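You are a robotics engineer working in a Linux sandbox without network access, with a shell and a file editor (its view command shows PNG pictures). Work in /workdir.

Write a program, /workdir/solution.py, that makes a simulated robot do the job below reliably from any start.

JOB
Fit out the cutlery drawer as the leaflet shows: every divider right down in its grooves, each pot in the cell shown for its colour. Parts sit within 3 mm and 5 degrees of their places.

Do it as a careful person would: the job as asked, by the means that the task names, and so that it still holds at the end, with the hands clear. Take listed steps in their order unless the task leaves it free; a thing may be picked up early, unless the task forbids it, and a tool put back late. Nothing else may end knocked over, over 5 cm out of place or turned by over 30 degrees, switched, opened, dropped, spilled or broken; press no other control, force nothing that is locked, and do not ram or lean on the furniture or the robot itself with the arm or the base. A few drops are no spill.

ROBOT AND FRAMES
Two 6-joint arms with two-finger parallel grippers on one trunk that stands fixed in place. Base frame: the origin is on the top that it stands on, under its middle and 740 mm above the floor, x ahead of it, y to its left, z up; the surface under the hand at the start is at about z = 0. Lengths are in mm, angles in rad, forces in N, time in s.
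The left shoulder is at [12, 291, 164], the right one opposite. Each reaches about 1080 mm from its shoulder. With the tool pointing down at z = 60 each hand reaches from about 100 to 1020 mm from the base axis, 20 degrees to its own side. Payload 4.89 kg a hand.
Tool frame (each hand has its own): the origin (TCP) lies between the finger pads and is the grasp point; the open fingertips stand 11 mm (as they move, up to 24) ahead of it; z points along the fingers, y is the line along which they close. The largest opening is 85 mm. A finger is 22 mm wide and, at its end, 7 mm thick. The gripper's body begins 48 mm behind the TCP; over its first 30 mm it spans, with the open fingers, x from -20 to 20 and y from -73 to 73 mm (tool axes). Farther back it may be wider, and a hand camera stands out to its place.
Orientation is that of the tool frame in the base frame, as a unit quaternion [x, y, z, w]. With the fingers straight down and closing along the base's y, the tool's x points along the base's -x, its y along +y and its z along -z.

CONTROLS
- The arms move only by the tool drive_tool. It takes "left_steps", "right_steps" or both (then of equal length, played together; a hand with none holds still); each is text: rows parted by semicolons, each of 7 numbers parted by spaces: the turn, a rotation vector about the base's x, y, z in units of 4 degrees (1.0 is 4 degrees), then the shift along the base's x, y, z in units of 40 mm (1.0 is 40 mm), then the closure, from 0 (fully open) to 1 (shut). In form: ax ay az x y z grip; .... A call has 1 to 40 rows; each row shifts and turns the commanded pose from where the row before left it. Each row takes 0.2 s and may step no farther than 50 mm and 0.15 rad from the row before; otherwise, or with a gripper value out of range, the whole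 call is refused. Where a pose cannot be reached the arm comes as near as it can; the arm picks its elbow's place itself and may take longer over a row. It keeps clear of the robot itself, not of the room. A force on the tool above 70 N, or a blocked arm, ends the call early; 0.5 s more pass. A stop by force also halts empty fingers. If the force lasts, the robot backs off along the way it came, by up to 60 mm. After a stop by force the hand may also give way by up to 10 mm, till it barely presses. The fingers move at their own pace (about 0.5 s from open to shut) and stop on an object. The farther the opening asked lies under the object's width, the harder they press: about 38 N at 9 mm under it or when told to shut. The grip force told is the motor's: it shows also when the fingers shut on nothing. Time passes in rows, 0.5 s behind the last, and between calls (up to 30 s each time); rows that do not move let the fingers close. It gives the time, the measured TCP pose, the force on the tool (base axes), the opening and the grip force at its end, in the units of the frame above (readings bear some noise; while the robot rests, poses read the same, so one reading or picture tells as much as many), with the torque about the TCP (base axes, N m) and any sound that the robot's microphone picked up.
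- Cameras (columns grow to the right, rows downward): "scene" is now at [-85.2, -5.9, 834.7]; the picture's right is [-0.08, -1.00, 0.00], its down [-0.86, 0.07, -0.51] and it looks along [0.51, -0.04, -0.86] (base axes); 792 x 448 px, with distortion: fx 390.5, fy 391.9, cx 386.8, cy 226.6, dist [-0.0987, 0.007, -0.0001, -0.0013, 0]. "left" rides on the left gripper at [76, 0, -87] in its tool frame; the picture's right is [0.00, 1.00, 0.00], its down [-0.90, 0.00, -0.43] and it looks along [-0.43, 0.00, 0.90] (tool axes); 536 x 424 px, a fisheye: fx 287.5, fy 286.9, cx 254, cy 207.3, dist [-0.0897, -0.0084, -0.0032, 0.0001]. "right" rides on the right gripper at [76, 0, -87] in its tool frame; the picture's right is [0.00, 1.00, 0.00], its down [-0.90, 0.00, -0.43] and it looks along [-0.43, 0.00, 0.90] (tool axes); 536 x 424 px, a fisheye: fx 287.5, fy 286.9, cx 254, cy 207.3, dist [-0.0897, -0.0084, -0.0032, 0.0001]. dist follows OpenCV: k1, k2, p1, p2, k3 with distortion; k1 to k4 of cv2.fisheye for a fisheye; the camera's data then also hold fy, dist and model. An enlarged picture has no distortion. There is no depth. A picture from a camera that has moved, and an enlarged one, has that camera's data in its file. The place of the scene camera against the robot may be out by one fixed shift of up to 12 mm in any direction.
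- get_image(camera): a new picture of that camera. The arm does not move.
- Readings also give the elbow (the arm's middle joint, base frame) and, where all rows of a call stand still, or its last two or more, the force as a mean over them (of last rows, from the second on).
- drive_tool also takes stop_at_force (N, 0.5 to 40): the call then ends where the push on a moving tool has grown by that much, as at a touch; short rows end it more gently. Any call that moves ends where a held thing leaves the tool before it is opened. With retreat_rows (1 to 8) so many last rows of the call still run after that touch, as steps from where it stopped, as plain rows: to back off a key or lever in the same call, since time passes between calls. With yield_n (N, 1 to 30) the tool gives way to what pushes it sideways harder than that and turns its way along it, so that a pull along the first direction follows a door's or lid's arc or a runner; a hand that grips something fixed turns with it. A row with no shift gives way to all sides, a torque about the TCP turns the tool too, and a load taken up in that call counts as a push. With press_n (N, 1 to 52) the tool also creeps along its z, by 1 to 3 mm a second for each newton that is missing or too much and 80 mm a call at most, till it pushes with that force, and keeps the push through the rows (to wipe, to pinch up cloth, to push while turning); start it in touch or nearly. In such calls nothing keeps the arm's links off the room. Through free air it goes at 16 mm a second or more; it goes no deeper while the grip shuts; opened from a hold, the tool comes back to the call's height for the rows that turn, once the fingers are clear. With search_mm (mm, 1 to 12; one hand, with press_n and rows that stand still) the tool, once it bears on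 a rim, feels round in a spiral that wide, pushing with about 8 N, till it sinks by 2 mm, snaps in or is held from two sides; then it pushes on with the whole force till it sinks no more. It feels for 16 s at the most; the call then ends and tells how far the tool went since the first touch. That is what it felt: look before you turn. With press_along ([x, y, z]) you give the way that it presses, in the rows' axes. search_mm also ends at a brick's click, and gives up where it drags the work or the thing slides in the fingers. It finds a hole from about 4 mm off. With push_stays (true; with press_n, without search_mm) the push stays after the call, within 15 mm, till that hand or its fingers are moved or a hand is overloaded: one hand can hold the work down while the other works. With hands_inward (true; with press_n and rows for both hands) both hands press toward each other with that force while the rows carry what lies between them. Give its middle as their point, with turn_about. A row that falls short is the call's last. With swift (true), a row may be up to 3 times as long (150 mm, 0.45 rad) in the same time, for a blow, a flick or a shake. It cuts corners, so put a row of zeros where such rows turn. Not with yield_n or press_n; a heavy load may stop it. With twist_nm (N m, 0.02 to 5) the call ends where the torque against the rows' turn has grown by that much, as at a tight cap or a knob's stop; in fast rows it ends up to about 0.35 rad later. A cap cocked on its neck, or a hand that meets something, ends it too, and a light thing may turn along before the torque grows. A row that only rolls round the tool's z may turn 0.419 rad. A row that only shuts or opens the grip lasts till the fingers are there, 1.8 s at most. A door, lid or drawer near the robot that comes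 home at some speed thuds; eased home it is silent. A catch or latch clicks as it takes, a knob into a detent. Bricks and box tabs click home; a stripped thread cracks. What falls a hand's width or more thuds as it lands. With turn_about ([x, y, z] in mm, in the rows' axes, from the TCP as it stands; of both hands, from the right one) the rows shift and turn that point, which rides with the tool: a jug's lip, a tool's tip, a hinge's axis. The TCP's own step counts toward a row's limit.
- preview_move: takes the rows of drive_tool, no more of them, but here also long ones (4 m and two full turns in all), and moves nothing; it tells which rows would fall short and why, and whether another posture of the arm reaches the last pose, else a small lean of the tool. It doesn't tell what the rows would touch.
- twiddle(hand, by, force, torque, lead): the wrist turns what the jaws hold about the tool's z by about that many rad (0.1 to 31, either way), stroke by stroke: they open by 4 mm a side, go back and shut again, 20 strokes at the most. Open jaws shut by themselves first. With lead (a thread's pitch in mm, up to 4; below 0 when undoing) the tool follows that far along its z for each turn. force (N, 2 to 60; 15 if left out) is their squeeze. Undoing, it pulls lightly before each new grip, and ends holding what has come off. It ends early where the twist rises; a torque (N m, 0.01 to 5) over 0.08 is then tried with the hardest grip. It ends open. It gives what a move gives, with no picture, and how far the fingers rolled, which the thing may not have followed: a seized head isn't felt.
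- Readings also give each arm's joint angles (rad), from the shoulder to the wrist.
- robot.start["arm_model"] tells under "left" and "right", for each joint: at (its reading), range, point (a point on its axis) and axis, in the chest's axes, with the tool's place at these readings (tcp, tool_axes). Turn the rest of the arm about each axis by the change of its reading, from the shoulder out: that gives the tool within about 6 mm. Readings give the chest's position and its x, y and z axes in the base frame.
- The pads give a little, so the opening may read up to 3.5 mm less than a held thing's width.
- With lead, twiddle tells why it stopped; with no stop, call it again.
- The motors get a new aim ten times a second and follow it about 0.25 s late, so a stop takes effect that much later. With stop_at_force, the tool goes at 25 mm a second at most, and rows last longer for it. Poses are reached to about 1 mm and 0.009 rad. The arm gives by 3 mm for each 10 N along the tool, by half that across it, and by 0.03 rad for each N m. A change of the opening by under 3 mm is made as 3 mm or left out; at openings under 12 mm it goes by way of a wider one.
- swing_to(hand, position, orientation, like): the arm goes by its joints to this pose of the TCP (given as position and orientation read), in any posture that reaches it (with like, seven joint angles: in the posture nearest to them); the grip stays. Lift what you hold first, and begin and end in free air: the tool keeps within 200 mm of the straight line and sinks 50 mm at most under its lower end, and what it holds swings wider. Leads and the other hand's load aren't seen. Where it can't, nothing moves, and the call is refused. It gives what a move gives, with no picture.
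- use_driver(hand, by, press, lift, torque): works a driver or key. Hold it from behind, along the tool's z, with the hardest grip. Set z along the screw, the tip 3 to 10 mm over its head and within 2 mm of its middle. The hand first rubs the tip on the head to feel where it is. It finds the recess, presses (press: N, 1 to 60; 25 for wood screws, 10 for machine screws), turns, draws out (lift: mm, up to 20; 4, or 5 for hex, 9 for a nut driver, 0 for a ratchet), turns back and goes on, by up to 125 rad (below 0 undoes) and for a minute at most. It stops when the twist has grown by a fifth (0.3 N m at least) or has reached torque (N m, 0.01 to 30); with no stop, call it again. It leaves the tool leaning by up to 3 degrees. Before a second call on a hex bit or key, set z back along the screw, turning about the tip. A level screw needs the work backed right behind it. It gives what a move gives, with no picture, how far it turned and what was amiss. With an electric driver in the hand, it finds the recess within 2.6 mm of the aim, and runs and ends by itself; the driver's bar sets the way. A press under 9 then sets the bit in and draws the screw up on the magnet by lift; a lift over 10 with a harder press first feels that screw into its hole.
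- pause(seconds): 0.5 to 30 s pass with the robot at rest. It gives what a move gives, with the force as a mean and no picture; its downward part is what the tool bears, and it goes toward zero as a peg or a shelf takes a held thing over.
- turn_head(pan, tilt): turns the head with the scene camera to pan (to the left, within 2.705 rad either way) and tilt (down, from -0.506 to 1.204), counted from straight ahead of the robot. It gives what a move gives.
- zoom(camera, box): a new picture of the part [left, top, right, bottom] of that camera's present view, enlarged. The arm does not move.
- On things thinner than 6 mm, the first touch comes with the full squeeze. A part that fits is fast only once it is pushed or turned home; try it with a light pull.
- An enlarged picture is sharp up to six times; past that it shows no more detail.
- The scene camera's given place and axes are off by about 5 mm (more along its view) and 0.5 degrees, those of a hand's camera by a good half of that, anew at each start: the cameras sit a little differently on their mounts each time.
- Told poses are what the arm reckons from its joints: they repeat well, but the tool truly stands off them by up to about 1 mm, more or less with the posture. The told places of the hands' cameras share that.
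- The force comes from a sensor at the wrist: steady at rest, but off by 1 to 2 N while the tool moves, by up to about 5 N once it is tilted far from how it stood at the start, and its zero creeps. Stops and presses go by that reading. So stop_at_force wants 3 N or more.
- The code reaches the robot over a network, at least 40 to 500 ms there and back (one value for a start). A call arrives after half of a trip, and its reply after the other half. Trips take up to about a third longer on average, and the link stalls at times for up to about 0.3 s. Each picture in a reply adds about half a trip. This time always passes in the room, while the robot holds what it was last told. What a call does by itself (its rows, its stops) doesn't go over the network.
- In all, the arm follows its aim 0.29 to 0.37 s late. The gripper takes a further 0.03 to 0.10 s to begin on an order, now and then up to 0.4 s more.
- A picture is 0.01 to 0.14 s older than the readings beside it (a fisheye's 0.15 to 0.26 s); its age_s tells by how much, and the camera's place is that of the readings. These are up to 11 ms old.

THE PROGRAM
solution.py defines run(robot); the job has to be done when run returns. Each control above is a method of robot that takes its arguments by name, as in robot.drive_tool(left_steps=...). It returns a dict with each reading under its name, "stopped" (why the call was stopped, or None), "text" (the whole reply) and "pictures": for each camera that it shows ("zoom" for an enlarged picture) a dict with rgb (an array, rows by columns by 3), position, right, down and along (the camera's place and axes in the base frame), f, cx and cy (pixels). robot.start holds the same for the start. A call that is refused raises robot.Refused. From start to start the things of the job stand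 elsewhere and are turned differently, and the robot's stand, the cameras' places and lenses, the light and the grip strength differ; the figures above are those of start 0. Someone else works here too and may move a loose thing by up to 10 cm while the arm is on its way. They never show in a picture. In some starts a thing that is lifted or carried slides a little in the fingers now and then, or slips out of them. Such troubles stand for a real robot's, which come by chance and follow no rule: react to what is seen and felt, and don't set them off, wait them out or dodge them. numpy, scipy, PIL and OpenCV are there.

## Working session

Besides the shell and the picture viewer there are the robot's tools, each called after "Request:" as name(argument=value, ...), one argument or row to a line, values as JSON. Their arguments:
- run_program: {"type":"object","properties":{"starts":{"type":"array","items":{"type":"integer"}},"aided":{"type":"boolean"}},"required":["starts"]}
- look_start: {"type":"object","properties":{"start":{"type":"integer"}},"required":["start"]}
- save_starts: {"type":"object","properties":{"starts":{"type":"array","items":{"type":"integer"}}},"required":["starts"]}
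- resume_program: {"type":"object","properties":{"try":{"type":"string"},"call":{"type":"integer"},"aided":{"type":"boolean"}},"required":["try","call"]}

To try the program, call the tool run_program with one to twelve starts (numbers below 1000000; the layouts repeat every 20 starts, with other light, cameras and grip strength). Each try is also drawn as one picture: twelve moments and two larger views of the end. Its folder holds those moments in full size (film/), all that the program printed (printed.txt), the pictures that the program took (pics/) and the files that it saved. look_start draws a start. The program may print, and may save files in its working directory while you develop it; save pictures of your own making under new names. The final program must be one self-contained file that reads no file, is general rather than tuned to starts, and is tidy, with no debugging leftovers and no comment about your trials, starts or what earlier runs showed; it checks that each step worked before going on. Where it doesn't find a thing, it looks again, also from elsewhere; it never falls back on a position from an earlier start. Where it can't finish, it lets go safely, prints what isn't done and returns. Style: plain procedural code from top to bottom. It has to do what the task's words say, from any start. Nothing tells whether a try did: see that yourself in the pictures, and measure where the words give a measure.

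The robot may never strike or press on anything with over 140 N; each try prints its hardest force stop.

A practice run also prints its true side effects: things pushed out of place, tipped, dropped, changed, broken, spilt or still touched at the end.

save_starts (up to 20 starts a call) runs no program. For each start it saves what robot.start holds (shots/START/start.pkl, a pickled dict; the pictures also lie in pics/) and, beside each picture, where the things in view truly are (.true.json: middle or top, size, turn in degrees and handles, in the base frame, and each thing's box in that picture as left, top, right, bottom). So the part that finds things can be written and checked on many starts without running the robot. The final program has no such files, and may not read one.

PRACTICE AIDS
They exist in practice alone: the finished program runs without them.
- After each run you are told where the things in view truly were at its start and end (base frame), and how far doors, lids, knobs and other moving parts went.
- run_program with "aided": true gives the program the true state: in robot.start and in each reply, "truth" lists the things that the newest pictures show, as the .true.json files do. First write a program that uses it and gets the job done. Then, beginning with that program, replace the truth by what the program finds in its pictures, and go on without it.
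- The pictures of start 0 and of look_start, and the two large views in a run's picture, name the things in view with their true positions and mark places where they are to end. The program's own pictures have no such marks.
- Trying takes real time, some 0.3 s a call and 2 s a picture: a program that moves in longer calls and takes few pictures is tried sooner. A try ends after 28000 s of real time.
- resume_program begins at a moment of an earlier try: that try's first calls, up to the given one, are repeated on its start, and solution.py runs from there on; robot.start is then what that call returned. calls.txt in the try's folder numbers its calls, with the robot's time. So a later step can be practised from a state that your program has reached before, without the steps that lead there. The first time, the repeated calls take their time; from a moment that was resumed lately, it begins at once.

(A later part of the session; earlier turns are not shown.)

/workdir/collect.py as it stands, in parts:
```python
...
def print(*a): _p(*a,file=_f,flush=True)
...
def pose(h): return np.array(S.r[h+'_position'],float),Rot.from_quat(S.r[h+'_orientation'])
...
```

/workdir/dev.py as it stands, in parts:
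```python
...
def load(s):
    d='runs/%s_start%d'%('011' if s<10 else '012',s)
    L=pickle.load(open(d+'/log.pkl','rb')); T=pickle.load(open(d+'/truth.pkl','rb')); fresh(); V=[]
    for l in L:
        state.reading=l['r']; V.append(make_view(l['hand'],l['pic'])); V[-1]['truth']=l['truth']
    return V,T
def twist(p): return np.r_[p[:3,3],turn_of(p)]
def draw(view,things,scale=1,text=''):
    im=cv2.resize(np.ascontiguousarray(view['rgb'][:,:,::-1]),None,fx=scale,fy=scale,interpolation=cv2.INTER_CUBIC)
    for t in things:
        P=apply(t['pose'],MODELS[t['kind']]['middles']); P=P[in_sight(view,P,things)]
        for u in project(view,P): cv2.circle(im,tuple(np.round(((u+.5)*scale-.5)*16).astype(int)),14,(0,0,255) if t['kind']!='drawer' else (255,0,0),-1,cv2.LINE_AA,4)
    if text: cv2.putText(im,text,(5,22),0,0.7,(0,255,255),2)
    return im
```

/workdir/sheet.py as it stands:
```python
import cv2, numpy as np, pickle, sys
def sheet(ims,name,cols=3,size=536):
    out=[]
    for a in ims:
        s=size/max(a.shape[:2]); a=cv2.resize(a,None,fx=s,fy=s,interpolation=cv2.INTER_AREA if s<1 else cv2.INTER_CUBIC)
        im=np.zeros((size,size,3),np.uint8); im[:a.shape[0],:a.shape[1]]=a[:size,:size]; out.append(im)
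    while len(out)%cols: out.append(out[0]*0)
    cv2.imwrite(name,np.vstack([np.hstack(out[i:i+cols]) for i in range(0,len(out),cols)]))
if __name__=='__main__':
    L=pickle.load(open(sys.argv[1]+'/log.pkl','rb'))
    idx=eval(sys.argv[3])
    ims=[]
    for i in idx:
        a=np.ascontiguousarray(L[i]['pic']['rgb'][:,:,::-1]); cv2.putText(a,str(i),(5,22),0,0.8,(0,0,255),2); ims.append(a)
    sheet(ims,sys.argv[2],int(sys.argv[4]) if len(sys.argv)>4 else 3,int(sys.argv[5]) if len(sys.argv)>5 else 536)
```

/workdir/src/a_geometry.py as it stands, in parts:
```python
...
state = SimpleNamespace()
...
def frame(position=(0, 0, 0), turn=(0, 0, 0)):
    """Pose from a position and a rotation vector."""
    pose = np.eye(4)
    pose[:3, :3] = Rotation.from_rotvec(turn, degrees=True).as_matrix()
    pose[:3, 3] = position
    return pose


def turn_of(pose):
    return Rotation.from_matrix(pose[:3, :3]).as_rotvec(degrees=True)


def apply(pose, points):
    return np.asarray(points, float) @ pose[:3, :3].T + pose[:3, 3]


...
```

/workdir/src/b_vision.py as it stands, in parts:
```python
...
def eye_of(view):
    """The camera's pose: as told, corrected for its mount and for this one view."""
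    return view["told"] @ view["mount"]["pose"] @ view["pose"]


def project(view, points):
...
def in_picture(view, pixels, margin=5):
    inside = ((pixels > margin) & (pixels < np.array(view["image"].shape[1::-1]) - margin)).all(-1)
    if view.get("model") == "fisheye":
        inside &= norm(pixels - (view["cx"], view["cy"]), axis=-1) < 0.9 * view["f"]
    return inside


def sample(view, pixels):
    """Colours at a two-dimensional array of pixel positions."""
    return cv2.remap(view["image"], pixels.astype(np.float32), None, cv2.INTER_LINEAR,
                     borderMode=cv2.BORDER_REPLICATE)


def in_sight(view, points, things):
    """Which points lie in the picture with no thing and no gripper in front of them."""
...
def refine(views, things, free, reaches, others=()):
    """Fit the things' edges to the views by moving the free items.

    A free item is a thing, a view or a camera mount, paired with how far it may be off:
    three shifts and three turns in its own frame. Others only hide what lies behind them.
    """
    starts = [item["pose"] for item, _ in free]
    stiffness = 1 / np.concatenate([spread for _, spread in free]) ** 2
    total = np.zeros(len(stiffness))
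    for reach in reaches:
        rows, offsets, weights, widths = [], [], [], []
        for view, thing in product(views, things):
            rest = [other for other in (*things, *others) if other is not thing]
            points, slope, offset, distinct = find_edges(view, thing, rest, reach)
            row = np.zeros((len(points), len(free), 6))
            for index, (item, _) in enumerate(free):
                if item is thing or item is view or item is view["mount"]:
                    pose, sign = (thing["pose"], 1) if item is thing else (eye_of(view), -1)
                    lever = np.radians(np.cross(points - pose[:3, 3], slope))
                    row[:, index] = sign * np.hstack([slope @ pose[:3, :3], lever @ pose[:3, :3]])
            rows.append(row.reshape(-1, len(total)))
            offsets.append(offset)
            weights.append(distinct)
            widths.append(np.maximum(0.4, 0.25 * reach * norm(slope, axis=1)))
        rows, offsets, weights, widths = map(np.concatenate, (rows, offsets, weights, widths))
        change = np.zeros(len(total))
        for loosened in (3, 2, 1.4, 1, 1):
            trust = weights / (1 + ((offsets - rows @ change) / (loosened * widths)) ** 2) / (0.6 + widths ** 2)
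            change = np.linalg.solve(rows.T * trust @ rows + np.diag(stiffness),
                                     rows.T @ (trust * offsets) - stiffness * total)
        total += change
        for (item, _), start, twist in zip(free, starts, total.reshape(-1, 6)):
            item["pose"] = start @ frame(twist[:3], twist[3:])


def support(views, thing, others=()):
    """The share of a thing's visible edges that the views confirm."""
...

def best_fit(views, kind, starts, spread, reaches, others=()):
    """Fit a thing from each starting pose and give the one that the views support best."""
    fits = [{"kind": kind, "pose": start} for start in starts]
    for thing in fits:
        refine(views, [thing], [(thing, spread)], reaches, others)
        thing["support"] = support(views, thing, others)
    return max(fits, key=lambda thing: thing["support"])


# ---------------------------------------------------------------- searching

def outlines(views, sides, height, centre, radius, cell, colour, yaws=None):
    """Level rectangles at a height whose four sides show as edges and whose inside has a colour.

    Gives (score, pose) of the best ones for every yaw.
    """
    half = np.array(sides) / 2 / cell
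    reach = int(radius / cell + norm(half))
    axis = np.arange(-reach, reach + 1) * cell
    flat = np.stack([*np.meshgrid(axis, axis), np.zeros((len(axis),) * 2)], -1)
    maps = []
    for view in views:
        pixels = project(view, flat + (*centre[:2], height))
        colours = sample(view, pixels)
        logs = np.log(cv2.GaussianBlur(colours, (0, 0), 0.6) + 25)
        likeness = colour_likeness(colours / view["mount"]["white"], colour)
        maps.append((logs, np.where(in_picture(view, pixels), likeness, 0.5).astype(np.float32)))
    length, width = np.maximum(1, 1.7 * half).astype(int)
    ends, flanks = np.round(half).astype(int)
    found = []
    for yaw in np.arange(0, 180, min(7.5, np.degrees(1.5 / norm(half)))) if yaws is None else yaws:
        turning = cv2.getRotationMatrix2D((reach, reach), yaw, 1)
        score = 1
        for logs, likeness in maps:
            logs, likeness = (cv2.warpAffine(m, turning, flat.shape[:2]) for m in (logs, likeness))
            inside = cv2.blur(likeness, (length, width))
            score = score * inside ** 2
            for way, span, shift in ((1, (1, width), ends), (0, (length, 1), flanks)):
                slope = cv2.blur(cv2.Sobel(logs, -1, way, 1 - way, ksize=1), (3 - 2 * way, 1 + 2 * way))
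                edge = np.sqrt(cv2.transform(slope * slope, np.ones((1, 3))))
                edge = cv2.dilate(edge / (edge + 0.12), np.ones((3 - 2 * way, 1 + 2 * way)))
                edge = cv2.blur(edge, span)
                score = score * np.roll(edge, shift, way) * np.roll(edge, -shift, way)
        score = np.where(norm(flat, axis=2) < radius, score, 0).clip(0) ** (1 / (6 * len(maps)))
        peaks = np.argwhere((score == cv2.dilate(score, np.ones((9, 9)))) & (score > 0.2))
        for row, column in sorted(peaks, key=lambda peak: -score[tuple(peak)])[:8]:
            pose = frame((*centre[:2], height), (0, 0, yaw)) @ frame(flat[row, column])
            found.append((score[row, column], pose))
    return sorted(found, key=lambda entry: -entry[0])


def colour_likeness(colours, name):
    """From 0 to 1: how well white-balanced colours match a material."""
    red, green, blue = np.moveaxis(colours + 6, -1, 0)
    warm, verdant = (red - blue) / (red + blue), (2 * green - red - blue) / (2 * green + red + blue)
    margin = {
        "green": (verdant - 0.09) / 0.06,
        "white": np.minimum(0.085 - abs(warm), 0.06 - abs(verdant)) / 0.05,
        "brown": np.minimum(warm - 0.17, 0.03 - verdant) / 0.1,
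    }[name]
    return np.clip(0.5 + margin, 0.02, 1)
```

View /workdir/v/a.png

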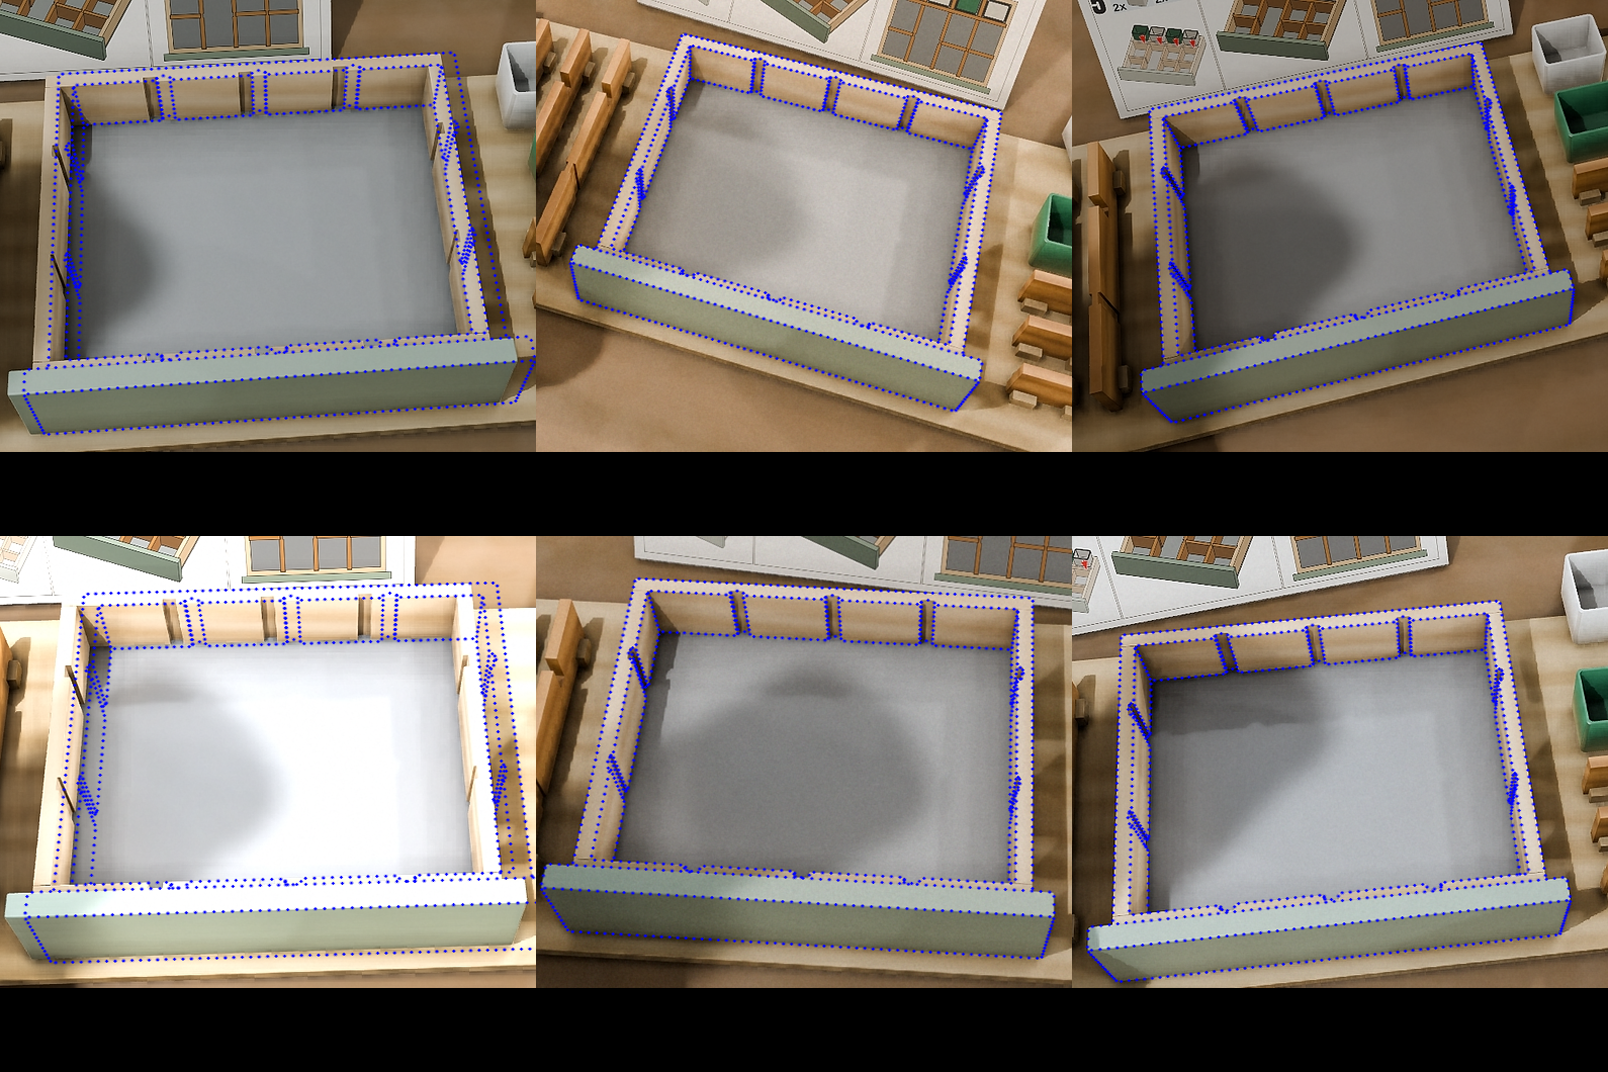

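```bash
cd /workdir && python3 - <<'EOF'
s=open('src/b_vision.py').read()
a=s.index('def best_fit'); b=s.index('def colour_likeness')
s=s[:a]+'''# ---------------------------------------------------------------- searching

def edge_field(image, blur):
    """Complex map of edges: its size tells how distinct they are, half its angle their normal."""
    logs = np.log(image + 25)
    doubled = ((cv2.Sobel(logs, -1, 1, 0) + 1j * cv2.Sobel(logs, -1, 0, 1)) ** 2).sum(2)
    field = doubled / (abs(doubled) + 0.15)
    return cv2.GaussianBlur(field.real, (0, 0), blur) + 1j * cv2.GaussianBlur(field.imag, (0, 0), blur)


def variations(pose, *steps):
    """The pose shifted and turned by every combination of steps along and about its own axes."""
    return [pose @ frame(step[:3], step[3:]) for step in product(*steps)]


def best_fit(views, kind, guesses, spread, reach, others=(), tries=3):
    """Fit a thing from the guesses that match best, and give the fit with the most support."""
    guesses, model = np.array(guesses), MODELS[kind]
    middle = {"kind": kind, "pose": guesses[len(guesses) // 2]}
    match = np.zeros(len(guesses))
    for view in views:
        seen = in_sight(view, apply(middle["pose"], model["middles"]), [middle, *others])
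        ends = [project(view, (model["middles"] + side * model["halves"])[seen]
                        @ guesses[:, :3, :3].transpose(0, 2, 1) + guesses[:, None, :3, 3]) for side in (-1, 1)]
        pixels = np.round((ends[0] + ends[1]) / 2).clip(0, np.array(view["image"].shape[1::-1]) - 1).astype(int)
        along = (ends[1] - ends[0]) @ (1, 1j)
        blur = 0.5 * reach * view["f"] / norm(eye_of(view)[:3, 3] - middle["pose"][:3, 3])
        field = edge_field(view["image"], blur)[pixels[..., 1], pixels[..., 0]]
        match -= (field * np.exp(-2j * np.angle(along))).real.sum(1)
    fits = [{"kind": kind, "pose": guesses[index]} for index in np.argsort(-match)[:tries]]
    for thing in fits:
        refine(views, [thing], [(thing, spread)], np.geomspace(1.5 * reach, 1.2, 4), others)
        thing["support"] = support(views, thing, others)
    return max(fits, key=lambda thing: thing["support"])


def outlines(views, sides, colour, centre, radius, cell):
    """Level rectangles near a centre whose four sides show as edges and whose inside has a colour.

    Gives their scores and poses, the best first.
    """
    half = np.array(sides) / 2 / cell
    middle = int(radius / cell + norm(half))
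    axis = np.arange(-middle, middle + 1) * cell
    flat = np.stack([*np.meshgrid(axis, axis), np.zeros((len(axis),) * 2)], -1)
    near = norm(flat, axis=2) < radius
    maps = []
    for view in views:
        pixels = project(view, flat + centre)
        colours, shown = sample(view, pixels), in_picture(view, pixels)
        likeness = colour_likeness(colours / view["mount"]["white"], colour)
        maps.append((edge_field(colours, 0.8) * shown, np.where(shown, likeness, 0.5)))
    length, width = np.maximum(1, 1.7 * half).astype(int) | 1
    ends, flanks = np.round(half).astype(int)
    found = []
    for yaw in np.linspace(0, 180, max(24, int(2 * norm(half))), endpoint=False):
        turning = cv2.getRotationMatrix2D((middle, middle), yaw, 1)
        score = near.astype(np.float32)
        for field, likeness in maps:
            edges = (field * np.exp(-2j * np.radians(yaw))).real
            edges, likeness = (cv2.warpAffine(m.astype(np.float32), turning, near.shape) for m in (edges, likeness))
            score *= cv2.blur(likeness, (length, width)) ** 2
            for way, sign, span, shift in ((1, 1, (1, width), ends), (0, -1, (length, 1), flanks)):
                side = cv2.blur(sign * edges, span).clip(0.03)
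                score *= np.roll(side, shift, way) * np.roll(side, -shift, way)
        score = score.clip(0) ** (1 / (6 * len(maps)))
        peaks = np.argwhere((score == cv2.dilate(score, np.ones((9, 9)))) & (score > 0.2))
        for row, column in sorted(peaks, key=lambda peak: -score[tuple(peak)])[:6]:
            found.append((score[row, column], frame(centre, (0, 0, yaw)) @ frame(flat[row, column])))
    return sorted(found, key=lambda entry: -entry[0])


'''+s[b:]
open('src/b_vision.py','w').write(s)
EOF
cat > t3.py <<'EOF'
from dev import *
ims=[]; out={}
for s in eval(sys.argv[1]):
    V,T=load(s); b=[t for t in T if 'board' in t['name']][0]['centre']; true=np.array([b[0]+5,b[1],20])
    t0=time.time()
    F=outlines(V[:1],(225,300),'white',(380,0,20),260,4)
    sc,p=F[0]; second=[f for f in F if norm(f[1][:2,3]-p[:2,3])>40][:1]
    yaw=(turn_of(p)[2]+90)%180-90
    p=frame((*p[:2,3],20),(0,0,yaw))
    e0=twist(p)[[0,1,5]]-[*true[:2],0]
    r=range(-36,37,4)
    D=best_fit(V[1:2],'drawer',variations(p,r,r,[0],[0],[0],(-2,0,2)),(10,10,10,.5,.5,3),4)
    line=[s,round(sc,2),[round(float(f[0]),2) for f in second],e0,twist(D['pose'])-np.r_[true,0,0,0],round(D['support'],2),round(time.time()-t0,1)]
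    print(*line)
    for hand,idx in (('left',(5,6,7,8)),('right',(12,13,14))):
        W=[V[i] for i in idx]; r=range(-24,25,3)
        if hand=='left':
            D=best_fit(W[:1],'drawer',variations(frame((*D['pose'][:2,3],20),(0,0,turn_of(D['pose'])[2])),r,r,[0],[0],[0],(-1,0,1)),(6,6,4,.4,.4,2),3); s0=D['support']
        D=dict(kind='drawer',pose=frame((*D['pose'][:2,3],20),(0,0,turn_of(D['pose'])[2])))
        refine(W,[D],[(D,(8,8,0.5,.1,.1,1.5)),(state.mounts[hand],(3,3,3,.4,.4,.4))]+[(v,(.4,.4,.4,.05,.05,.05)) for v in W],(8,6,4,3,2,1.2,1.2))
        print('    ',hand,round(s0,2),twist(D['pose'])-np.r_[true,0,0,0],twist(state.mounts[hand]['pose']),np.array([support([v],D) for v in W]),np.abs([twist(v['pose']) for v in W]).max(0),round(time.time()-t0,1))
    out[s]=({h:state.mounts[h]['pose'] for h in ('left','right')},D['pose'])
pickle.dump(out,open('cal.pkl','wb'))
EOF
python3 t3.py "range(20)"
```

```text
0 0.76 [0.46] [ 5. -5.  0.] [-10.74   3.1    8.31   0.16  -0.11  -0.32] 0.87 0.9
     left 0.81 [ 0.1   0.1  -0.07  0.08 -0.07 -0.05] [ 0.05  0.82 -2.59  0.01  0.23  0.24] [0.81 0.84 0.79 0.85] [0.08 0.07 0.34 0.03 0.02 0.04] 2.6
     right 0.81 [ 0.8   0.06  0.01  0.11 -0.03 -0.11] [ 0.68  0.54  0.49 -0.06  0.12  0.04] [0.77 0.74 0.78] [0.05 0.07 0.04 0.01 0.02 0.02] 3.3
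1 0.78 [0.54] [ 1. -9.  0.] [-12.97   8.87   3.8    0.21   0.21   0.78] 0.88 0.8
     left 0.81 [ 0.44  0.   -0.    0.12 -0.11 -0.02] [ 1.01  1.19  0.49  0.09 -0.05 -0.03] [0.8  0.84 0.78 0.79] [0.08 0.14 0.24 0.02 0.02 0.02] 2.5
     right 0.81 [ 0.09  0.02 -0.01  0.09 -0.   -0.12] [ 1.92  2.92  0.97 -0.01 -0.09 -0.11] [0.81 0.76 0.81] [0.05 0.02 0.1  0.02 0.03 0.03] 3.2
2 0.82 [0.52] [ 1. -9.  0.] [-8.05  4.26 -2.27  0.32  0.28  0.31] 0.87 0.8
     left 0.81 [ 4.36  4.89 -0.03  0.04 -0.03  1.43] [ 1.55  1.82 -0.38  0.06  0.35 -1.09] [0.8  0.53 0.47 0.49] [0.72 0.58 0.48 0.07 0.06 0.06] 2.4
     right 0.81 [ 3.78  2.7  -0.05 -0.13 -0.18  0.63] [ 0.35  5.15  1.09  0.75 -0.01  0.39] [0.3  0.4  0.51] [0.89 1.05 0.23 0.1  0.09 0.08] 3.1
3 0.77 [0.55] [15. -1.  0.] [ 6.5   2.25 -5.23  0.31  0.02  0.  ] 0.86 0.8
     left 0.82 [ 0.1  -1.55 -0.15 -0.02 -0.03  0.01] [ 0.07 -2.37 -6.55 -0.11 -0.32  0.14] [0.82 0.85 0.46 0.86] [2.73 0.81 0.32 0.05 0.23 0.06] 2.4
     right 0.82 [-0.25 -0.58  0.02 -0.04  0.07  0.  ] [-1.14 -1.5   0.17 -0.1  -0.09  0.04] [0.81 0.79 0.82] [0.19 0.09 0.11 0.02 0.06 0.14] 3.0
4 0.83 [0.67] [  5. -25.   0.] [-3.23 -7.74 -2.41 -0.23  0.1  -0.23] 0.9 0.8
     left 0.82 [-4.33  5.6   0.02 -0.01 -0.08  0.63] [-4.04 -0.83  0.4  -0.25  0.26 -0.68] [0.82 0.53 0.39 0.5 ] [0.55 0.86 0.47 0.09 0.04 0.03] 2.4
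     right 0.82 [-1.17  3.27  0.01 -0.06 -0.11 -0.13] [-0.68  0.65  1.28  0.23 -0.03  0.21] [0.45 0.49 0.78] [1.41 1.46 2.05 0.11 0.12 0.07] 3.0
5 0.76 [0.48] [21. 13.  0.] [ 5.91 12.34  5.53  0.02 -0.4   0.1 ] 0.87 0.8
     left 0.78 [-0.59 -0.89 -0.13 -0.02 -0.04  0.06] [ 1.36  1.08 -4.6   0.01  0.2   0.09] [0.79 0.82 0.76 0.78] [0.07 0.1  0.1  0.02 0.   0.01] 2.4
     right 0.78 [ 0.19 -1.66 -0.26  0.    0.03  0.45] [-0.19  2.56 -9.21  0.14  0.15  0.12] [0.78 0.72 0.76] [0.05 0.12 0.16 0.   0.01 0.01] 3.1
6 0.81 [0.49] [ 5. -9.  0.] [ 5.9   6.9   8.11  0.02 -0.21  0.23] 0.89 0.8
     left 0.82 [ 0.08  0.86  0.01  0.12 -0.07  0.  ] [ 2.54  0.4   0.52  0.28 -0.07 -0.05] [0.82 0.81 0.81 0.85] [0.09 0.05 0.18 0.02 0.02 0.03] 2.4
     right 0.82 [ 0.2   0.66 -0.21  0.13  0.02 -0.19] [ 4.07  3.75 -6.59  0.43 -0.08 -0.13] [0.81 0.76 0.79] [0.11 0.05 0.09 0.02 0.03 0.02] 3.1
7 0.74 [0.5] [10.48  0.5  -1.94] [ 1.68  8.39 -0.65  0.39 -0.28 -0.54] 0.87 0.8
     left 0.77 [ 0.11 -0.07  0.01  0.06 -0.07 -0.03] [-0.53 -1.51 -0.15 -0.02 -0.14 -0.1 ] [0.77 0.78 0.75 0.77] [0.08 0.1  0.14 0.01 0.02 0.07] 2.4
     right 0.77 [ 1.43 -0.31  0.05  0.06 -0.06 -0.  ] [-1.96  0.2   2.13  0.01  0.02  0.04] [0.82 0.81 0.81] [0.07 0.16 0.13 0.01 0.02 0.02] 3.1
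8 0.82 [0.54] [-3.  3.  0.] [ 7.38  8.84 -7.44  0.31 -0.17  0.08] 0.87 0.8
     left 0.75 [ 0.5  -0.4  -0.12  0.04 -0.1   0.1 ] [-1.03  3.04 -3.13  0.18 -0.42 -0.12] [0.76 0.76 0.72 0.73] [0.18 0.16 0.34 0.01 0.02 0.03] 2.4
     right 0.75 [-0.47  0.21 -0.07  0.02 -0.02 -0.09] [-0.98  1.28 -2.1   0.13  0.12  0.02] [0.83 0.81 0.83] [0.1  0.1  0.06 0.01 0.01 0.01] 3.1
9 0.81 [0.46] [  9. -27.   0.] [ -0.35 -11.61  -0.4   -0.42  -0.28   0.04] 0.88 0.8
     left 0.8 [ 0.69  0.12  0.01  0.08 -0.17 -0.09] [ 3.07  1.96  1.32  0.07 -0.11 -0.2 ] [0.8  0.84 0.77 0.77] [0.14 0.17 0.23 0.03 0.02 0.03] 2.4
     right 0.8 [0.83 2.38 0.1  0.03 0.02 0.13] [-1.24  0.73  4.7  -0.13  0.14  0.14] [0.51 0.44 0.81] [1.02 1.08 0.3  0.1  0.07 0.06] 3.1
10 0.75 [0.58] [ -3. -11.   0.] [ 2.97  3.8  -1.93 -0.02  0.1  -0.11] 0.9 0.8
     left 0.81 [ 0.85 -0.23  0.17  0.06 -0.15 -0.03] [-1.13  0.71  7.17  0.31 -0.07  0.06] [0.81 0.81 0.81 0.8 ] [0.11 0.18 0.24 0.02 0.01 0.04] 2.4
     right 0.81 [ 0.88 -0.06 -0.07  0.08 -0.08 -0.16] [ 3.83  1.55 -2.23  0.36  0.44  0.05] [0.84 0.8  0.82] [0.18 0.08 0.1  0.01 0.01 0.01] 3.1
11 0.81 [0.63] [13. -5.  0.] [ 4.1  -3.58 -9.49 -0.38  0.14 -0.26] 0.9 0.8
     left 0.82 [ 0.54 -0.14 -0.11  0.03 -0.15  0.14] [ 2.32  0.64 -4.03 -0.28 -0.   -0.03] [0.83 0.85 0.82 0.81] [0.13 0.21 0.17 0.03 0.02 0.01] 2.5
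     right 0.82 [ 0.43  0.33 -0.01  0.03 -0.03 -0.08] [-0.07  0.88 -0.16  0.39  0.27  0.07] [0.82 0.83 0.83] [0.14 0.05 0.1  0.01 0.02 0.03] 3.2
12 0.72 [0.44] [ -7. -15.   0.] [ 0.71  1.89  2.89  0.   -0.25 -0.07] 0.77 0.9
     left 0.79 [ 0.77  0.11  0.04  0.06 -0.1  -0.01] [1.59 1.21 2.14 0.04 0.01 0.22] [0.78 0.81 0.76 0.79] [0.12 0.12 0.24 0.02 0.01 0.03] 2.4
     right 0.79 [ 0.3  -0.08 -0.08  0.09  0.02  0.25] [ 2.42  2.53 -1.94  0.01 -0.16 -0.09] [0.79 0.72 0.77] [0.06 0.12 0.2  0.01 0.01 0.  ] 3.1
13 0.84 [0.59] [17. -9.  0.] [-0.57  6.19  7.17  0.25 -0.12 -0.16] 0.88 0.8
     left 0.81 [ 0.06 -0.53  0.01 -0.   -0.13 -0.1 ] [-0.23 -0.24  0.21  0.09 -0.01  0.13] [0.81 0.83 0.82 0.78] [0.12 0.06 0.19 0.03 0.02 0.03] 2.3
     right 0.81 [-0.05 -0.28 -0.14 -0.02 -0.   -0.1 ] [-1.33  1.23 -4.86 -0.   -0.01  0.05] [0.84 0.8  0.81] [0.05 0.08 0.11 0.01 0.02 0.02] 3.0
14 0.76 [0.63] [11. -9.  0.] [ -1.01 -11.78   5.54   0.02   0.08  -0.57] 0.88 0.8
     left 0.78 [ 0.11  0.68  0.02  0.12 -0.06 -0.23] [ 2.47  0.19  0.86  0.29  0.12 -0.32] [0.78 0.81 0.77 0.79] [0.14 0.17 0.2  0.01 0.02 0.03] 2.4
     right 0.78 [0.08 0.07 0.02 0.05 0.01 0.03] [ 2.85  2.79  2.03  0.01 -0.2  -0.13] [0.82 0.8  0.81] [0.04 0.11 0.15 0.   0.01 0.02] 3.1
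15 0.79 [0.5] [ -1. -19.   0.] [-14.67  -3.06   5.46  -0.12   0.25  -0.29] 0.88 0.8
     left 0.84 [ 0.65 -0.25  0.12 -0.   -0.12 -0.03] [ 2.72 -0.15  4.56  0.25 -0.06 -0.18] [0.84 0.83 0.83 0.85] [0.02 0.07 0.09 0.02 0.02 0.02] 2.4
     right 0.84 [-0.23  3.45  0.04 -0.05  0.05  0.31] [-0.26  0.08  2.02 -0.06  0.24 -0.21] [0.58 0.46 0.82] [1.7  0.89 0.48 0.07 0.16 0.01] 3.2
16 0.86 [0.53] [ -7. -23.   0.] [-1.71 -5.89  2.98 -0.39  0.17 -0.29] 0.91 0.8
     left 0.79 [-0.73 -0.03 -0.09  0.07 -0.04 -0.05] [-2.28  2.97 -2.08  0.   -0.08 -0.08] [0.8  0.85 0.78 0.82] [0.04 0.07 0.18 0.03 0.02 0.05] 2.5
     right 0.79 [-0.22 -0.02  0.1   0.04  0.02  0.13] [-2.23  0.85  4.45 -0.18 -0.04  0.05] [0.82 0.81 0.81] [0.02 0.07 0.09 0.   0.02 0.03] 3.2
17 0.76 [0.51] [  9. -11.   0.] [-4.55  7.4   3.7   0.55 -0.3   0.36] 0.88 0.9
     left 0.82 [ 1.15  0.1   0.02  0.08 -0.18  0.06] [-0.22  1.99  1.63 -0.09 -0.07 -0.13] [0.81 0.84 0.81 0.83] [0.13 0.14 0.16 0.03 0.01 0.04] 2.5
     right 0.82 [ 0.47  0.06 -0.01  0.05 -0.01 -0.17] [-1.94  1.83  0.44  0.25  0.18  0.06] [0.76 0.77 0.76] [0.12 0.16 0.31 0.01 0.01 0.  ] 3.3
18 0.82 [0.46] [19. -7.  0.] [ 7.01  9.78  5.57  0.29 -0.63 -0.14] 0.87 0.9
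     left 0.83 [-0.1  -0.67 -0.06  0.02 -0.06 -0.05] [ 0.11 -1.3  -3.07  0.29 -0.05 -0.21] [0.83 0.84 0.81 0.86] [0.08 0.1  0.24 0.03 0.01 0.04] 2.7
     right 0.83 [ 0.68 -1.37  0.04 -0.06  0.03 -0.23] [0.51 2.57 2.64 0.13 0.01 0.  ] [0.8  0.74 0.79] [0.05 0.2  0.22 0.01 0.01 0.01] 3.5
19 0.79 [0.53] [-25.  -7.   0.] [-12.99   9.33  -3.62  -0.03   0.35   0.36] 0.87 0.9
     left 0.78 [-1.06 -3.99 -0.22  0.04  0.04 -0.71] [ 0.3   1.04 -7.34  0.21 -0.2   0.55] [0.77 0.46 0.73 0.77] [1.71 1.65 0.89 0.15 0.13 0.2 ] 2.5
     right 0.78 [ 1.18 -2.24 -0.15  0.08 -0.07  0.27] [-2.71  1.53 -4.65  0.48  0.19 -0.34] [0.65 0.34 0.78] [2.02 0.99 0.49 0.11 0.23 0.06] 3.2
```

```bash
cd /workdir && python3 - <<'EOF'
s=open('src/b_vision.py').read()
s=s.replace('''    A free item is a thing, a view or a camera mount, paired with how far it may be off:
    three shifts and three turns in its own frame. Others only hide what lies behind them.
    """
    starts = [item["pose"] for item, _ in free]
    stiffness = 1 / np.concatenate([spread for _, spread in free]) ** 2
    total = np.zeros(len(stiffness))
''','''    Each free item (a thing, a view or a camera mount) comes with its expected pose and with how
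    far it may be off that, in three shifts and three turns. Others only hide what lies behind them.
    """
    stiffness = 1 / np.concatenate([spread for _, _, spread in free]) ** 2
    total = np.concatenate([twist_of(inv(expected) @ item["pose"]) for item, expected, _ in free])
''').replace("for index, (item, _) in enumerate(free):","for index, (item, _, _) in enumerate(free):").replace('''        for (item, _), start, twist in zip(free, starts, total.reshape(-1, 6)):
            item["pose"] = start @ frame(twist[:3], twist[3:])''','''        for (item, expected, _), twist in zip(free, total.reshape(-1, 6)):
            item["pose"] = expected @ frame(twist[:3], twist[3:])''').replace('[(thing, spread)]','[(thing, thing["pose"], spread)]')
open('src/b_vision.py','w').write(s)
s=open('src/a_geometry.py').read()
s=s.replace('''def apply(''','''def twist_of(pose):
    return np.r_[pose[:3, 3], turn_of(pose)]


def apply(''')
open('src/a_geometry.py','w').write(s)
EOF
cat > src/c_find.py <<'EOF'


# ---------------------------------------------------------------- the drawer and the cameras

def align_view(view, doubt):
    """Correct one view's pose so that the drawer shows where it is known to be; give the support."""
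    drawer, eye = state.drawer, eye_of(view)
    shifts = np.linspace(-doubt, doubt, 2 * int(doubt / 3) + 1)
    guesses = variations(drawer["pose"], shifts, shifts, shifts[1::3], [0], [0], [0])
    seen = best_fit([view], "drawer", guesses, (6, 6, 6, 0.5, 0.5, 1.5), 3, state.placed)
    view["pose"] = view["pose"] @ inv(eye) @ drawer["pose"] @ inv(seen["pose"]) @ eye
    return seen["support"]


def floor_colour(view):
    """The colour of the drawer's grey floor, scaled to a mean of one."""
    points = apply(state.drawer["pose"], list(product(range(-60, 91, 10), range(-110, 111, 10), [0])))
    colour = np.percentile(sample(view, project(view, points[None]))[0], 25, axis=0)
    return colour / colour.mean()


def fit_camera(views, drawer_doubt):
    """Find from views of the drawer how their camera sits on its mount; tell whether that worked."""
    drawer, mount = state.drawer, views[0]["mount"]
    if min(align_view(view, 27) for view in views) < 0.6:
        return False
    free = [(drawer, drawer["pose"], drawer_doubt), (mount, np.eye(4), (3, 3, 5, 0.4, 0.4, 0.4))]
    free += [(view, np.eye(4), (0.4, 0.4, 0.4, 0.05, 0.05, 0.05)) for view in views]
    refine(views, [drawer], free, (1.5, 3, 2, 1.2, 1.2))
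    mount["white"] = np.mean([floor_colour(view) for view in views], axis=0)
    return min(support([view], drawer) for view in views) > 0.6
EOF
cat > t3.py <<'EOF'
from dev import *
ims=[]; out={}
for s in eval(sys.argv[1]):
    V,T=load(s); b=[t for t in T if 'board' in t['name']][0]['centre']; true=np.array([b[0]+5,b[1],20]); state.placed=[]
    t0=time.time()
    F=outlines(V[:1],(225,300),'white',(380,0,20),260,4)
    sc,p=F[0]; yaw=(turn_of(p)[2]+90)%180-90
    p=frame((*p[:2,3],20),(0,0,yaw)); r=range(-40,41,4)
    D=best_fit(V[1:2],'drawer',variations(p,r,r,[0],[0],[0],(-2,0,2)),(10,10,10,.5,.5,3),4)
    state.drawer=D=dict(kind='drawer',pose=frame((*D['pose'][:2,3],20),(0,0,turn_of(D['pose'])[2])))
    for hand,idx,doubt in (('left',(5,6,7,8),(15,15,0.3,.05,.05,1.5)),('right',(12,13,14),(.3,.3,.1,.02,.02,.02))):
        W=[V[i] for i in idx]
        ok=fit_camera(W,doubt)
        print(s,hand,ok,twist(D['pose'])-np.r_[true,0,0,0],twist(state.mounts[hand]['pose']),np.array([support([v],D) for v in W]),np.abs([twist(v['pose']) for v in W]).max(0),state.mounts[hand]['white'],round(time.time()-t0,1))
    align_view(V[1],27); state.mounts['scene'].update(pose=V[1]['pose']); V[1]['pose']=np.eye(4); state.mounts['scene']['white']=floor_colour(V[1])
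    out[s]=(state.mounts,D)
pickle.dump(out,open('cal.pkl','wb'))
EOF
python3 t3.py "range(20)"
```

```text
0 left True [ 0.06  0.07 -0.01  0.05 -0.04 -0.05] [ 0.14  0.83 -2.64  0.01  0.21  0.24] [0.82 0.84 0.79 0.85] [0.07 0.08 0.34 0.04 0.03 0.04] [0.99 1.02 1.  ] 5.2
0 right True [ 0.43  0.04 -0.01  0.06 -0.04 -0.05] [ 0.75  0.43  0.44 -0.06  0.12 -0.03] [0.77 0.74 0.78] [0.3  0.1  0.13 0.02 0.03 0.02] [1. 1. 1.] 8.0
1 left True [ 0.39 -0.02 -0.    0.07 -0.06  0.01] [ 1.15  1.14  0.5   0.09 -0.07 -0.07] [0.8  0.83 0.78 0.79] [0.09 0.13 0.24 0.03 0.03 0.02] [0.99 0.99 1.02] 4.6
1 right True [ 0.24 -0.01 -0.    0.07 -0.06  0.01] [ 1.84  2.9   0.96 -0.03 -0.04 -0.22] [0.81 0.76 0.82] [0.11 0.05 0.12 0.03 0.02 0.03] [1.04 0.99 0.97] 7.3
2 left True [ 0.43 -0.36 -0.02 -0.01 -0.04  0.02] [-1.22  4.81  1.25 -0.06 -0.34  0.13] [0.82 0.83 0.82 0.79] [0.2  0.23 0.17 0.03 0.01 0.02] [1. 1. 1.] 4.7
2 right True [-0.18 -0.21 -0.02 -0.01 -0.03  0.02] [-0.42  0.97 -0.97 -0.23 -0.25 -0.05] [0.8  0.8  0.79] [0.42 0.28 0.12 0.06 0.07 0.06] [0.99 1.01 1.  ] 7.6
3 left True [-0.39 -0.06 -0.01  0.02  0.01  0.02] [-0.72 -2.92 -6.84 -0.13 -0.43  0.07] [0.82 0.85 0.8  0.86] [0.04 0.21 0.34 0.02 0.02 0.05] [0.99 1.   1.01] 4.9
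3 right True [-0.31 -0.3  -0.01  0.01  0.02  0.02] [-1.19 -1.6   0.18 -0.12 -0.06  0.04] [0.81 0.8  0.82] [0.08 0.22 0.21 0.04 0.07 0.14] [0.99 1.01 1.  ] 7.8
4 left True [ 0.41 -0.72 -0.01 -0.   -0.05 -0.13] [ 2.08  4.71  3.18 -0.42 -0.02  0.04] [0.82 0.85 0.86 0.81] [0.14 0.13 0.02 0.04 0.01 0.04] [0.94 0.99 1.07] 4.8
4 right True [ 0.36 -0.54 -0.01 -0.   -0.05 -0.13] [ 1.63  2.58  3.75  0.36 -0.07  0.13] [0.8  0.82 0.79] [0.1  0.08 0.16 0.01 0.03 0.02] [0.94 1.   1.07] 7.7
5 left True [-0.6  -0.87 -0.02 -0.01 -0.02  0.07] [ 1.35  1.15 -4.71  0.02  0.21  0.09] [0.79 0.82 0.76 0.78] [0.08 0.1  0.09 0.02 0.   0.01] [1.   1.01 0.99] 4.6
5 right True [-0.16 -1.28 -0.02 -0.01 -0.02  0.07] [ 0.45  2.5  -9.53  0.13 -0.03  0.46] [0.78 0.72 0.76] [0.36 0.34 0.2  0.02 0.02 0.01] [1.03 1.   0.97] 7.3
6 left True [ 0.05  0.83  0.    0.07 -0.04  0.02] [ 2.69  0.32  0.53  0.27 -0.1  -0.08] [0.82 0.81 0.81 0.85] [0.1  0.06 0.17 0.02 0.03 0.04] [0.99 1.   1.01] 4.5
6 right True [ 0.11  0.73 -0.    0.08 -0.04  0.02] [ 4.01  3.71 -6.85  0.41 -0.02 -0.33] [0.81 0.76 0.79] [0.14 0.16 0.09 0.02 0.03 0.02] [0.99 1.01 1.01] 7.2
7 left True [ 0.07 -0.09  0.01  0.04 -0.04 -0.04] [-0.43 -1.52 -0.13 -0.02 -0.16 -0.1 ] [0.77 0.77 0.75 0.77] [0.09 0.09 0.11 0.02 0.03 0.07] [1.02 0.99 0.98] 4.7
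7 right True [ 0.76 -0.22  0.01  0.04 -0.04 -0.04] [-1.85  0.01  2.08  0.02 -0.01  0.07] [0.81 0.81 0.81] [0.52 0.13 0.25 0.01 0.06 0.01] [1.03 1.   0.97] 7.5
8 left True [ 0.45 -0.41 -0.02  0.02 -0.05  0.1 ] [-0.93  3.09 -3.21  0.18 -0.44 -0.13] [0.76 0.76 0.72 0.73] [0.19 0.15 0.35 0.02 0.02 0.03] [0.97 1.   1.03] 4.7
8 right True [-0.02 -0.09 -0.03  0.02 -0.05  0.1 ] [-1.27  1.4  -2.09  0.13  0.2  -0.15] [0.83 0.81 0.82] [0.31 0.36 0.13 0.03 0.02 0.02] [0.98 1.   1.02] 7.6
9 left True [ 0.62  0.1  -0.    0.04 -0.09 -0.08] [ 3.2   1.97  1.36  0.08 -0.13 -0.21] [0.8  0.83 0.77 0.76] [0.14 0.15 0.22 0.04 0.03 0.03] [1.07 1.   0.93] 4.8
9 right True [ 0.27 -0.06 -0.    0.05 -0.08 -0.08] [-2.11  4.53  6.64 -0.14  0.1   0.35] [0.81 0.78 0.81] [0.18 0.19 0.38 0.03 0.02 0.02] [1.05 1.   0.95] 7.5
10 left True [ 0.78 -0.25  0.02  0.03 -0.08 -0.04] [-1.    0.67  7.34  0.32 -0.1   0.06] [0.81 0.81 0.81 0.8 ] [0.12 0.17 0.27 0.03 0.01 0.04] [0.94 1.01 1.05] 4.7
10 right True [ 0.81 -0.17  0.02  0.04 -0.08 -0.04] [ 3.75  1.59 -2.33  0.37  0.47 -0.06] [0.84 0.8  0.82] [0.12 0.1  0.11 0.02 0.02 0.01] [0.96 1.   1.04] 7.5
11 left True [ 0.47 -0.15 -0.02  0.02 -0.08  0.14] [ 2.41  0.7  -4.1  -0.28 -0.02 -0.04] [0.83 0.85 0.82 0.81] [0.14 0.21 0.17 0.04 0.02 0.01] [1.01 1.   0.99] 4.9
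11 right True [ 0.44  0.1  -0.02  0.02 -0.08  0.14] [-0.37  0.8  -0.18  0.38  0.36 -0.13] [0.82 0.83 0.83] [0.02 0.18 0.17 0.02 0.03 0.02] [1.01 1.   0.99] 7.7
12 left True [ 0.73  0.09  0.    0.04 -0.05 -0.02] [ 1.68  1.2   2.19  0.04 -0.01  0.22] [0.78 0.81 0.76 0.79] [0.12 0.12 0.22 0.02 0.02 0.04] [0.99 1.01 1.  ] 4.7
12 right True [ 0.56 -0.03  0.    0.04 -0.05 -0.01] [ 2.89  2.59 -2.   -0.   -0.3   0.14] [0.79 0.72 0.77] [0.14 0.02 0.24 0.02 0.02 0.01] [0.96 1.01 1.03] 7.5
13 left True [-0.01 -0.52  0.    0.   -0.07 -0.11] [-0.19 -0.19  0.23  0.1  -0.02  0.13] [0.81 0.83 0.82 0.78] [0.13 0.06 0.19 0.04 0.03 0.03] [1. 1. 1.] 4.5
13 right True [-0.01 -0.39 -0.   -0.   -0.07 -0.11] [-1.38  1.17 -5.03 -0.02 -0.01  0.06] [0.84 0.8  0.81] [0.1  0.1  0.13 0.01 0.02 0.02] [1.04 0.99 0.96] 7.4
14 left True [ 0.08  0.63  0.    0.07 -0.03 -0.23] [ 2.59  0.11  0.89  0.28  0.1  -0.33] [0.78 0.81 0.77 0.79] [0.14 0.15 0.21 0.02 0.03 0.03] [1.05 1.   0.96] 4.6
14 right True [ 0.12  0.35  0.    0.07 -0.03 -0.22] [ 3.2   2.73  2.05  0.   -0.3   0.11] [0.82 0.79 0.81] [0.15 0.26 0.14 0.02 0.01 0.02] [1.01 1.   1.  ] 7.5
15 left True [ 0.59 -0.25  0.02 -0.   -0.06 -0.05] [ 2.78 -0.13  4.68  0.26 -0.08 -0.17] [0.84 0.83 0.82 0.85] [0.03 0.06 0.08 0.03 0.02 0.02] [1.02 0.99 0.99] 4.7
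15 right True [ 0.18 -0.56  0.01 -0.   -0.06 -0.05] [-0.79  4.93  4.43 -0.16  0.01  0.13] [0.84 0.81 0.82] [0.37 0.29 0.14 0.04 0.04 0.02] [0.96 1.   1.04] 7.4
16 left True [-0.76 -0.06 -0.02  0.04 -0.02 -0.05] [-2.2   2.97 -2.15 -0.   -0.1  -0.09] [0.8  0.85 0.78 0.83] [0.04 0.05 0.18 0.02 0.02 0.05] [0.98 1.   1.02] 4.5
16 right True [-0.45 -0.05 -0.02  0.05 -0.02 -0.05] [-2.07  0.68  4.52 -0.19 -0.12  0.23] [0.82 0.81 0.81] [0.21 0.19 0.02 0.01 0.03 0.03] [1.01 1.   1.  ] 7.3
17 left True [ 1.07  0.08 -0.    0.05 -0.1   0.08] [-0.09  2.01  1.68 -0.08 -0.09 -0.16] [0.81 0.84 0.81 0.83] [0.14 0.14 0.18 0.05 0.02 0.04] [1.01 1.   0.99] 4.7
17 right True [ 0.76  0.08 -0.    0.05 -0.09  0.07] [-2.14  1.8   0.45  0.23  0.28 -0.16] [0.77 0.77 0.76] [0.14 0.2  0.34 0.02 0.02 0.01] [1.   1.   0.99] 7.3
18 left True [-0.13 -0.66 -0.01  0.01 -0.03 -0.04] [ 0.14 -1.27 -3.13  0.29 -0.06 -0.22] [0.84 0.84 0.81 0.86] [0.08 0.09 0.24 0.03 0.01 0.04] [0.99 0.99 1.01] 4.7
18 right True [ 0.29 -0.98 -0.01  0.   -0.03 -0.04] [ 0.3   2.34  2.61  0.11  0.12 -0.16] [0.81 0.73 0.79] [0.29 0.38 0.29 0.04 0.02 0.02] [1.   1.   1.01] 7.5
19 left True [-0.08 -0.27 -0.03  0.04 -0.02  0.04] [ 2.84 -0.07 -7.98  0.16  0.15 -0.12] [0.78 0.8  0.74 0.77] [0.21 0.13 0.16 0.02 0.08 0.16] [0.99 1.01 1.  ] 4.6
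19 right True [ 0.59 -0.15 -0.03  0.05 -0.02  0.04] [-2.61 -0.3  -5.82  0.25 -0.26 -0.03] [0.8  0.75 0.79] [0.47 0.29 0.09 0.02 0.05 0.02] [1.02 1.   0.98] 7.5
```

```bash
cd /workdir && cat > src/d_parts.py <<'EOF'


# ---------------------------------------------------------------- finding parts

def colour_of(kind):
    return kind.split()[0] if "pot" in kind else "brown"


def colour_match(views, thing, others):
    """How much of a part's body shows in its own colour."""
    inner = np.array(list(product(np.linspace(-0.42, 0.42, 9), (-0.3, 0, 0.3), (-0.3, 0, 0.3))))
    points = apply(thing["pose"], inner * SIZES[thing["kind"]])
    likeness = [0.5]
    for view in views:
        seen = in_sight(view, points, others)
        colours = sample(view, project(view, points[None]))[0] / view["mount"]["white"]
        likeness.extend(colour_likeness(colours, colour_of(thing["kind"]))[seen])
    return np.mean(likeness)


def search_parts(views, kind, centre, radius, lying, ground, others):
    """Parts of a kind near a centre that lie turned by about that much, at about that height."""
    extent = abs(frame(turn=lying)[:3, :3]) @ SIZES[kind]
    below = frame((0, 0, -extent[2] / 2), lying)
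    pot = "pot" in kind
    tops = outlines(views, extent[:2], colour_of(kind), (*centre[:2], ground + extent[2]), radius, 2.5 if pot else 2)
    picked, fits = [], []
    for score, top in tops:
        if score < 0.6 * tops[0][0] or len(picked) == 8:
            break
        if any(abs(apply(inv(other), top[:3, 3])[:2] / extent[:2]).max() < 0.3 for other in picked):
            continue
        picked.append(top)
        shifts, tilts = (-3, 0, 3), (-16, -8, 0, 8, 16) if pot else [0]
        steps = shifts, shifts, (-7, 0, 7), tilts, tilts, (-5, 0, 5) if pot else [0]
        guesses = [pose @ flip @ below for pose in variations(top, *steps)
                   for flip in (np.eye(4), frame(turn=(0, 0, 180)))[:1 + ("length" in kind)]]
        fit = best_fit(views, kind, guesses, (5, 5, 5, 5, 5, 5), 2.5, others)
        fit['top']=score
        fit['colour']=colour_match(views, fit, others)
        fit['each']=[support([v],fit,others) for v in views]
        fits.append(fit)
    return fits
EOF
cat >> dev.py <<'EOF'
def calibrated(s):
    V,T=load(s); m,D=pickle.load(open('cal.pkl','rb'))[s]; state.mounts=m; state.drawer=D; state.placed=[]
    for v in V:
        for c in m:
            if v['mount'] is not m[c] and v['cam']==c: v['mount']=m[c]
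    return V,T
def tilt_of(p): return np.degrees(np.arccos(np.clip(p[2,2],-1,1)))
def yaw_of(p): return np.degrees(np.arctan2(p[1,0],p[0,0]))
def err(fit,T):
    c=[t for t in T if t['name']==fit['kind']]; t=min(c,key=lambda t:norm(t['centre']-fit['pose'][:3,3]))
    ty=t['yaw']+(90 if 'length' in t['name'] else 0)
    return np.r_[fit['pose'][:3,3]-t['centre'],(yaw_of(fit['pose'])-ty+(180 if 'length' in t['name'] else 90))%(360 if 'length' in t['name'] else 180)-(180 if 'length' in t['name'] else 90),tilt_of(fit['pose'])-t['tilt']]
EOF
sed -i "s/V\[-1\]\['truth'\]=l\['truth'\]/V[-1]['truth']=l['truth']; V[-1]['cam']=l['hand']/" dev.py
cat > t4.py <<'EOF'
from dev import *
ims=[]
for s in eval(sys.argv[1]):
    V,T=calibrated(s); D=state.drawer; t0=time.time()
    W=[V[10],V[15]]; al=[]
    for kind in ('green pot','white pot'):
        F=search_parts(W,kind,apply(D['pose'],(80,-350,0)),190,(0,0,0),7,[D])
        for f in F: print(s,kind[:5],'top %.2f sup %.2f col %.2f'%(f['top'],f['support'],f['colour']),np.array(f['each']),err(f,T).round(1))
        al+=F[:2]
    print(round(time.time()-t0,1))
    ims+=[draw(W[0],al,2)[100:640,200:740],draw(W[1],al,2)[:540,300:840]]
sheet(ims[:6],'v/a.png')
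EOF
python3 t4.py "[7,10,5]"
```

```text
7 green top 0.77 sup 0.66 col 0.99 [0.66 0.62] [ 2.9 -4.  -4.3 -2.3 -4.9]
7 green top 0.71 sup 0.68 col 0.48 [0.58 0.75] [ 1.3 -1.7 -0.4 -0.2  2.1]
7 white top 0.85 sup 0.64 col 0.95 [0.68 0.57] [ 1.4 -1.4  0.8 -0.1  1.4]
7 white top 0.69 sup 0.62 col 0.99 [0.67 0.53] [ 1.6 -2.4  1.5  0.3 -0.1]
7 white top 0.57 sup 0.69 col 0.35 [0.59 0.75] [-78.7  72.3  -0.4 -89.2   2.1]
1.2
10 green top 0.87 sup 0.64 col 0.92 [0.64 0.61] [ 0.8 -0.3 -0.1  0.1  1.2]
10 green top 0.70 sup 0.66 col 1.00 [0.68 0.6 ] [ 0.7 -1.1  0.6 -0.5 -0.8]
10 white top 0.84 sup 0.67 col 1.00 [0.64 0.65] [ 1.1 -0.5  0.3  0.   1.4]
10 white top 0.75 sup 0.58 col 1.00 [0.56 0.57] [-0.4 -3.6 -0.9 -0.5  0.1]
1.0
5 green top 0.83 sup 0.52 col 1.00 [0.57 0.44] [-0.2 -2.  -1.4 -1.2  0.5]
5 green top 0.77 sup 0.53 col 0.69 [0.47 0.57] [-1.8  0.6 -4.3  0.4  3. ]
5 white top 0.84 sup 0.57 col 0.98 [0.52 0.59] [ 1.1 -0.9 -0.1 -0.4  2.7]
5 white top 0.64 sup 0.58 col 0.98 [0.57 0.55] [-0.8 -3.1 -1.8  0.2  1.8]
1.0
```

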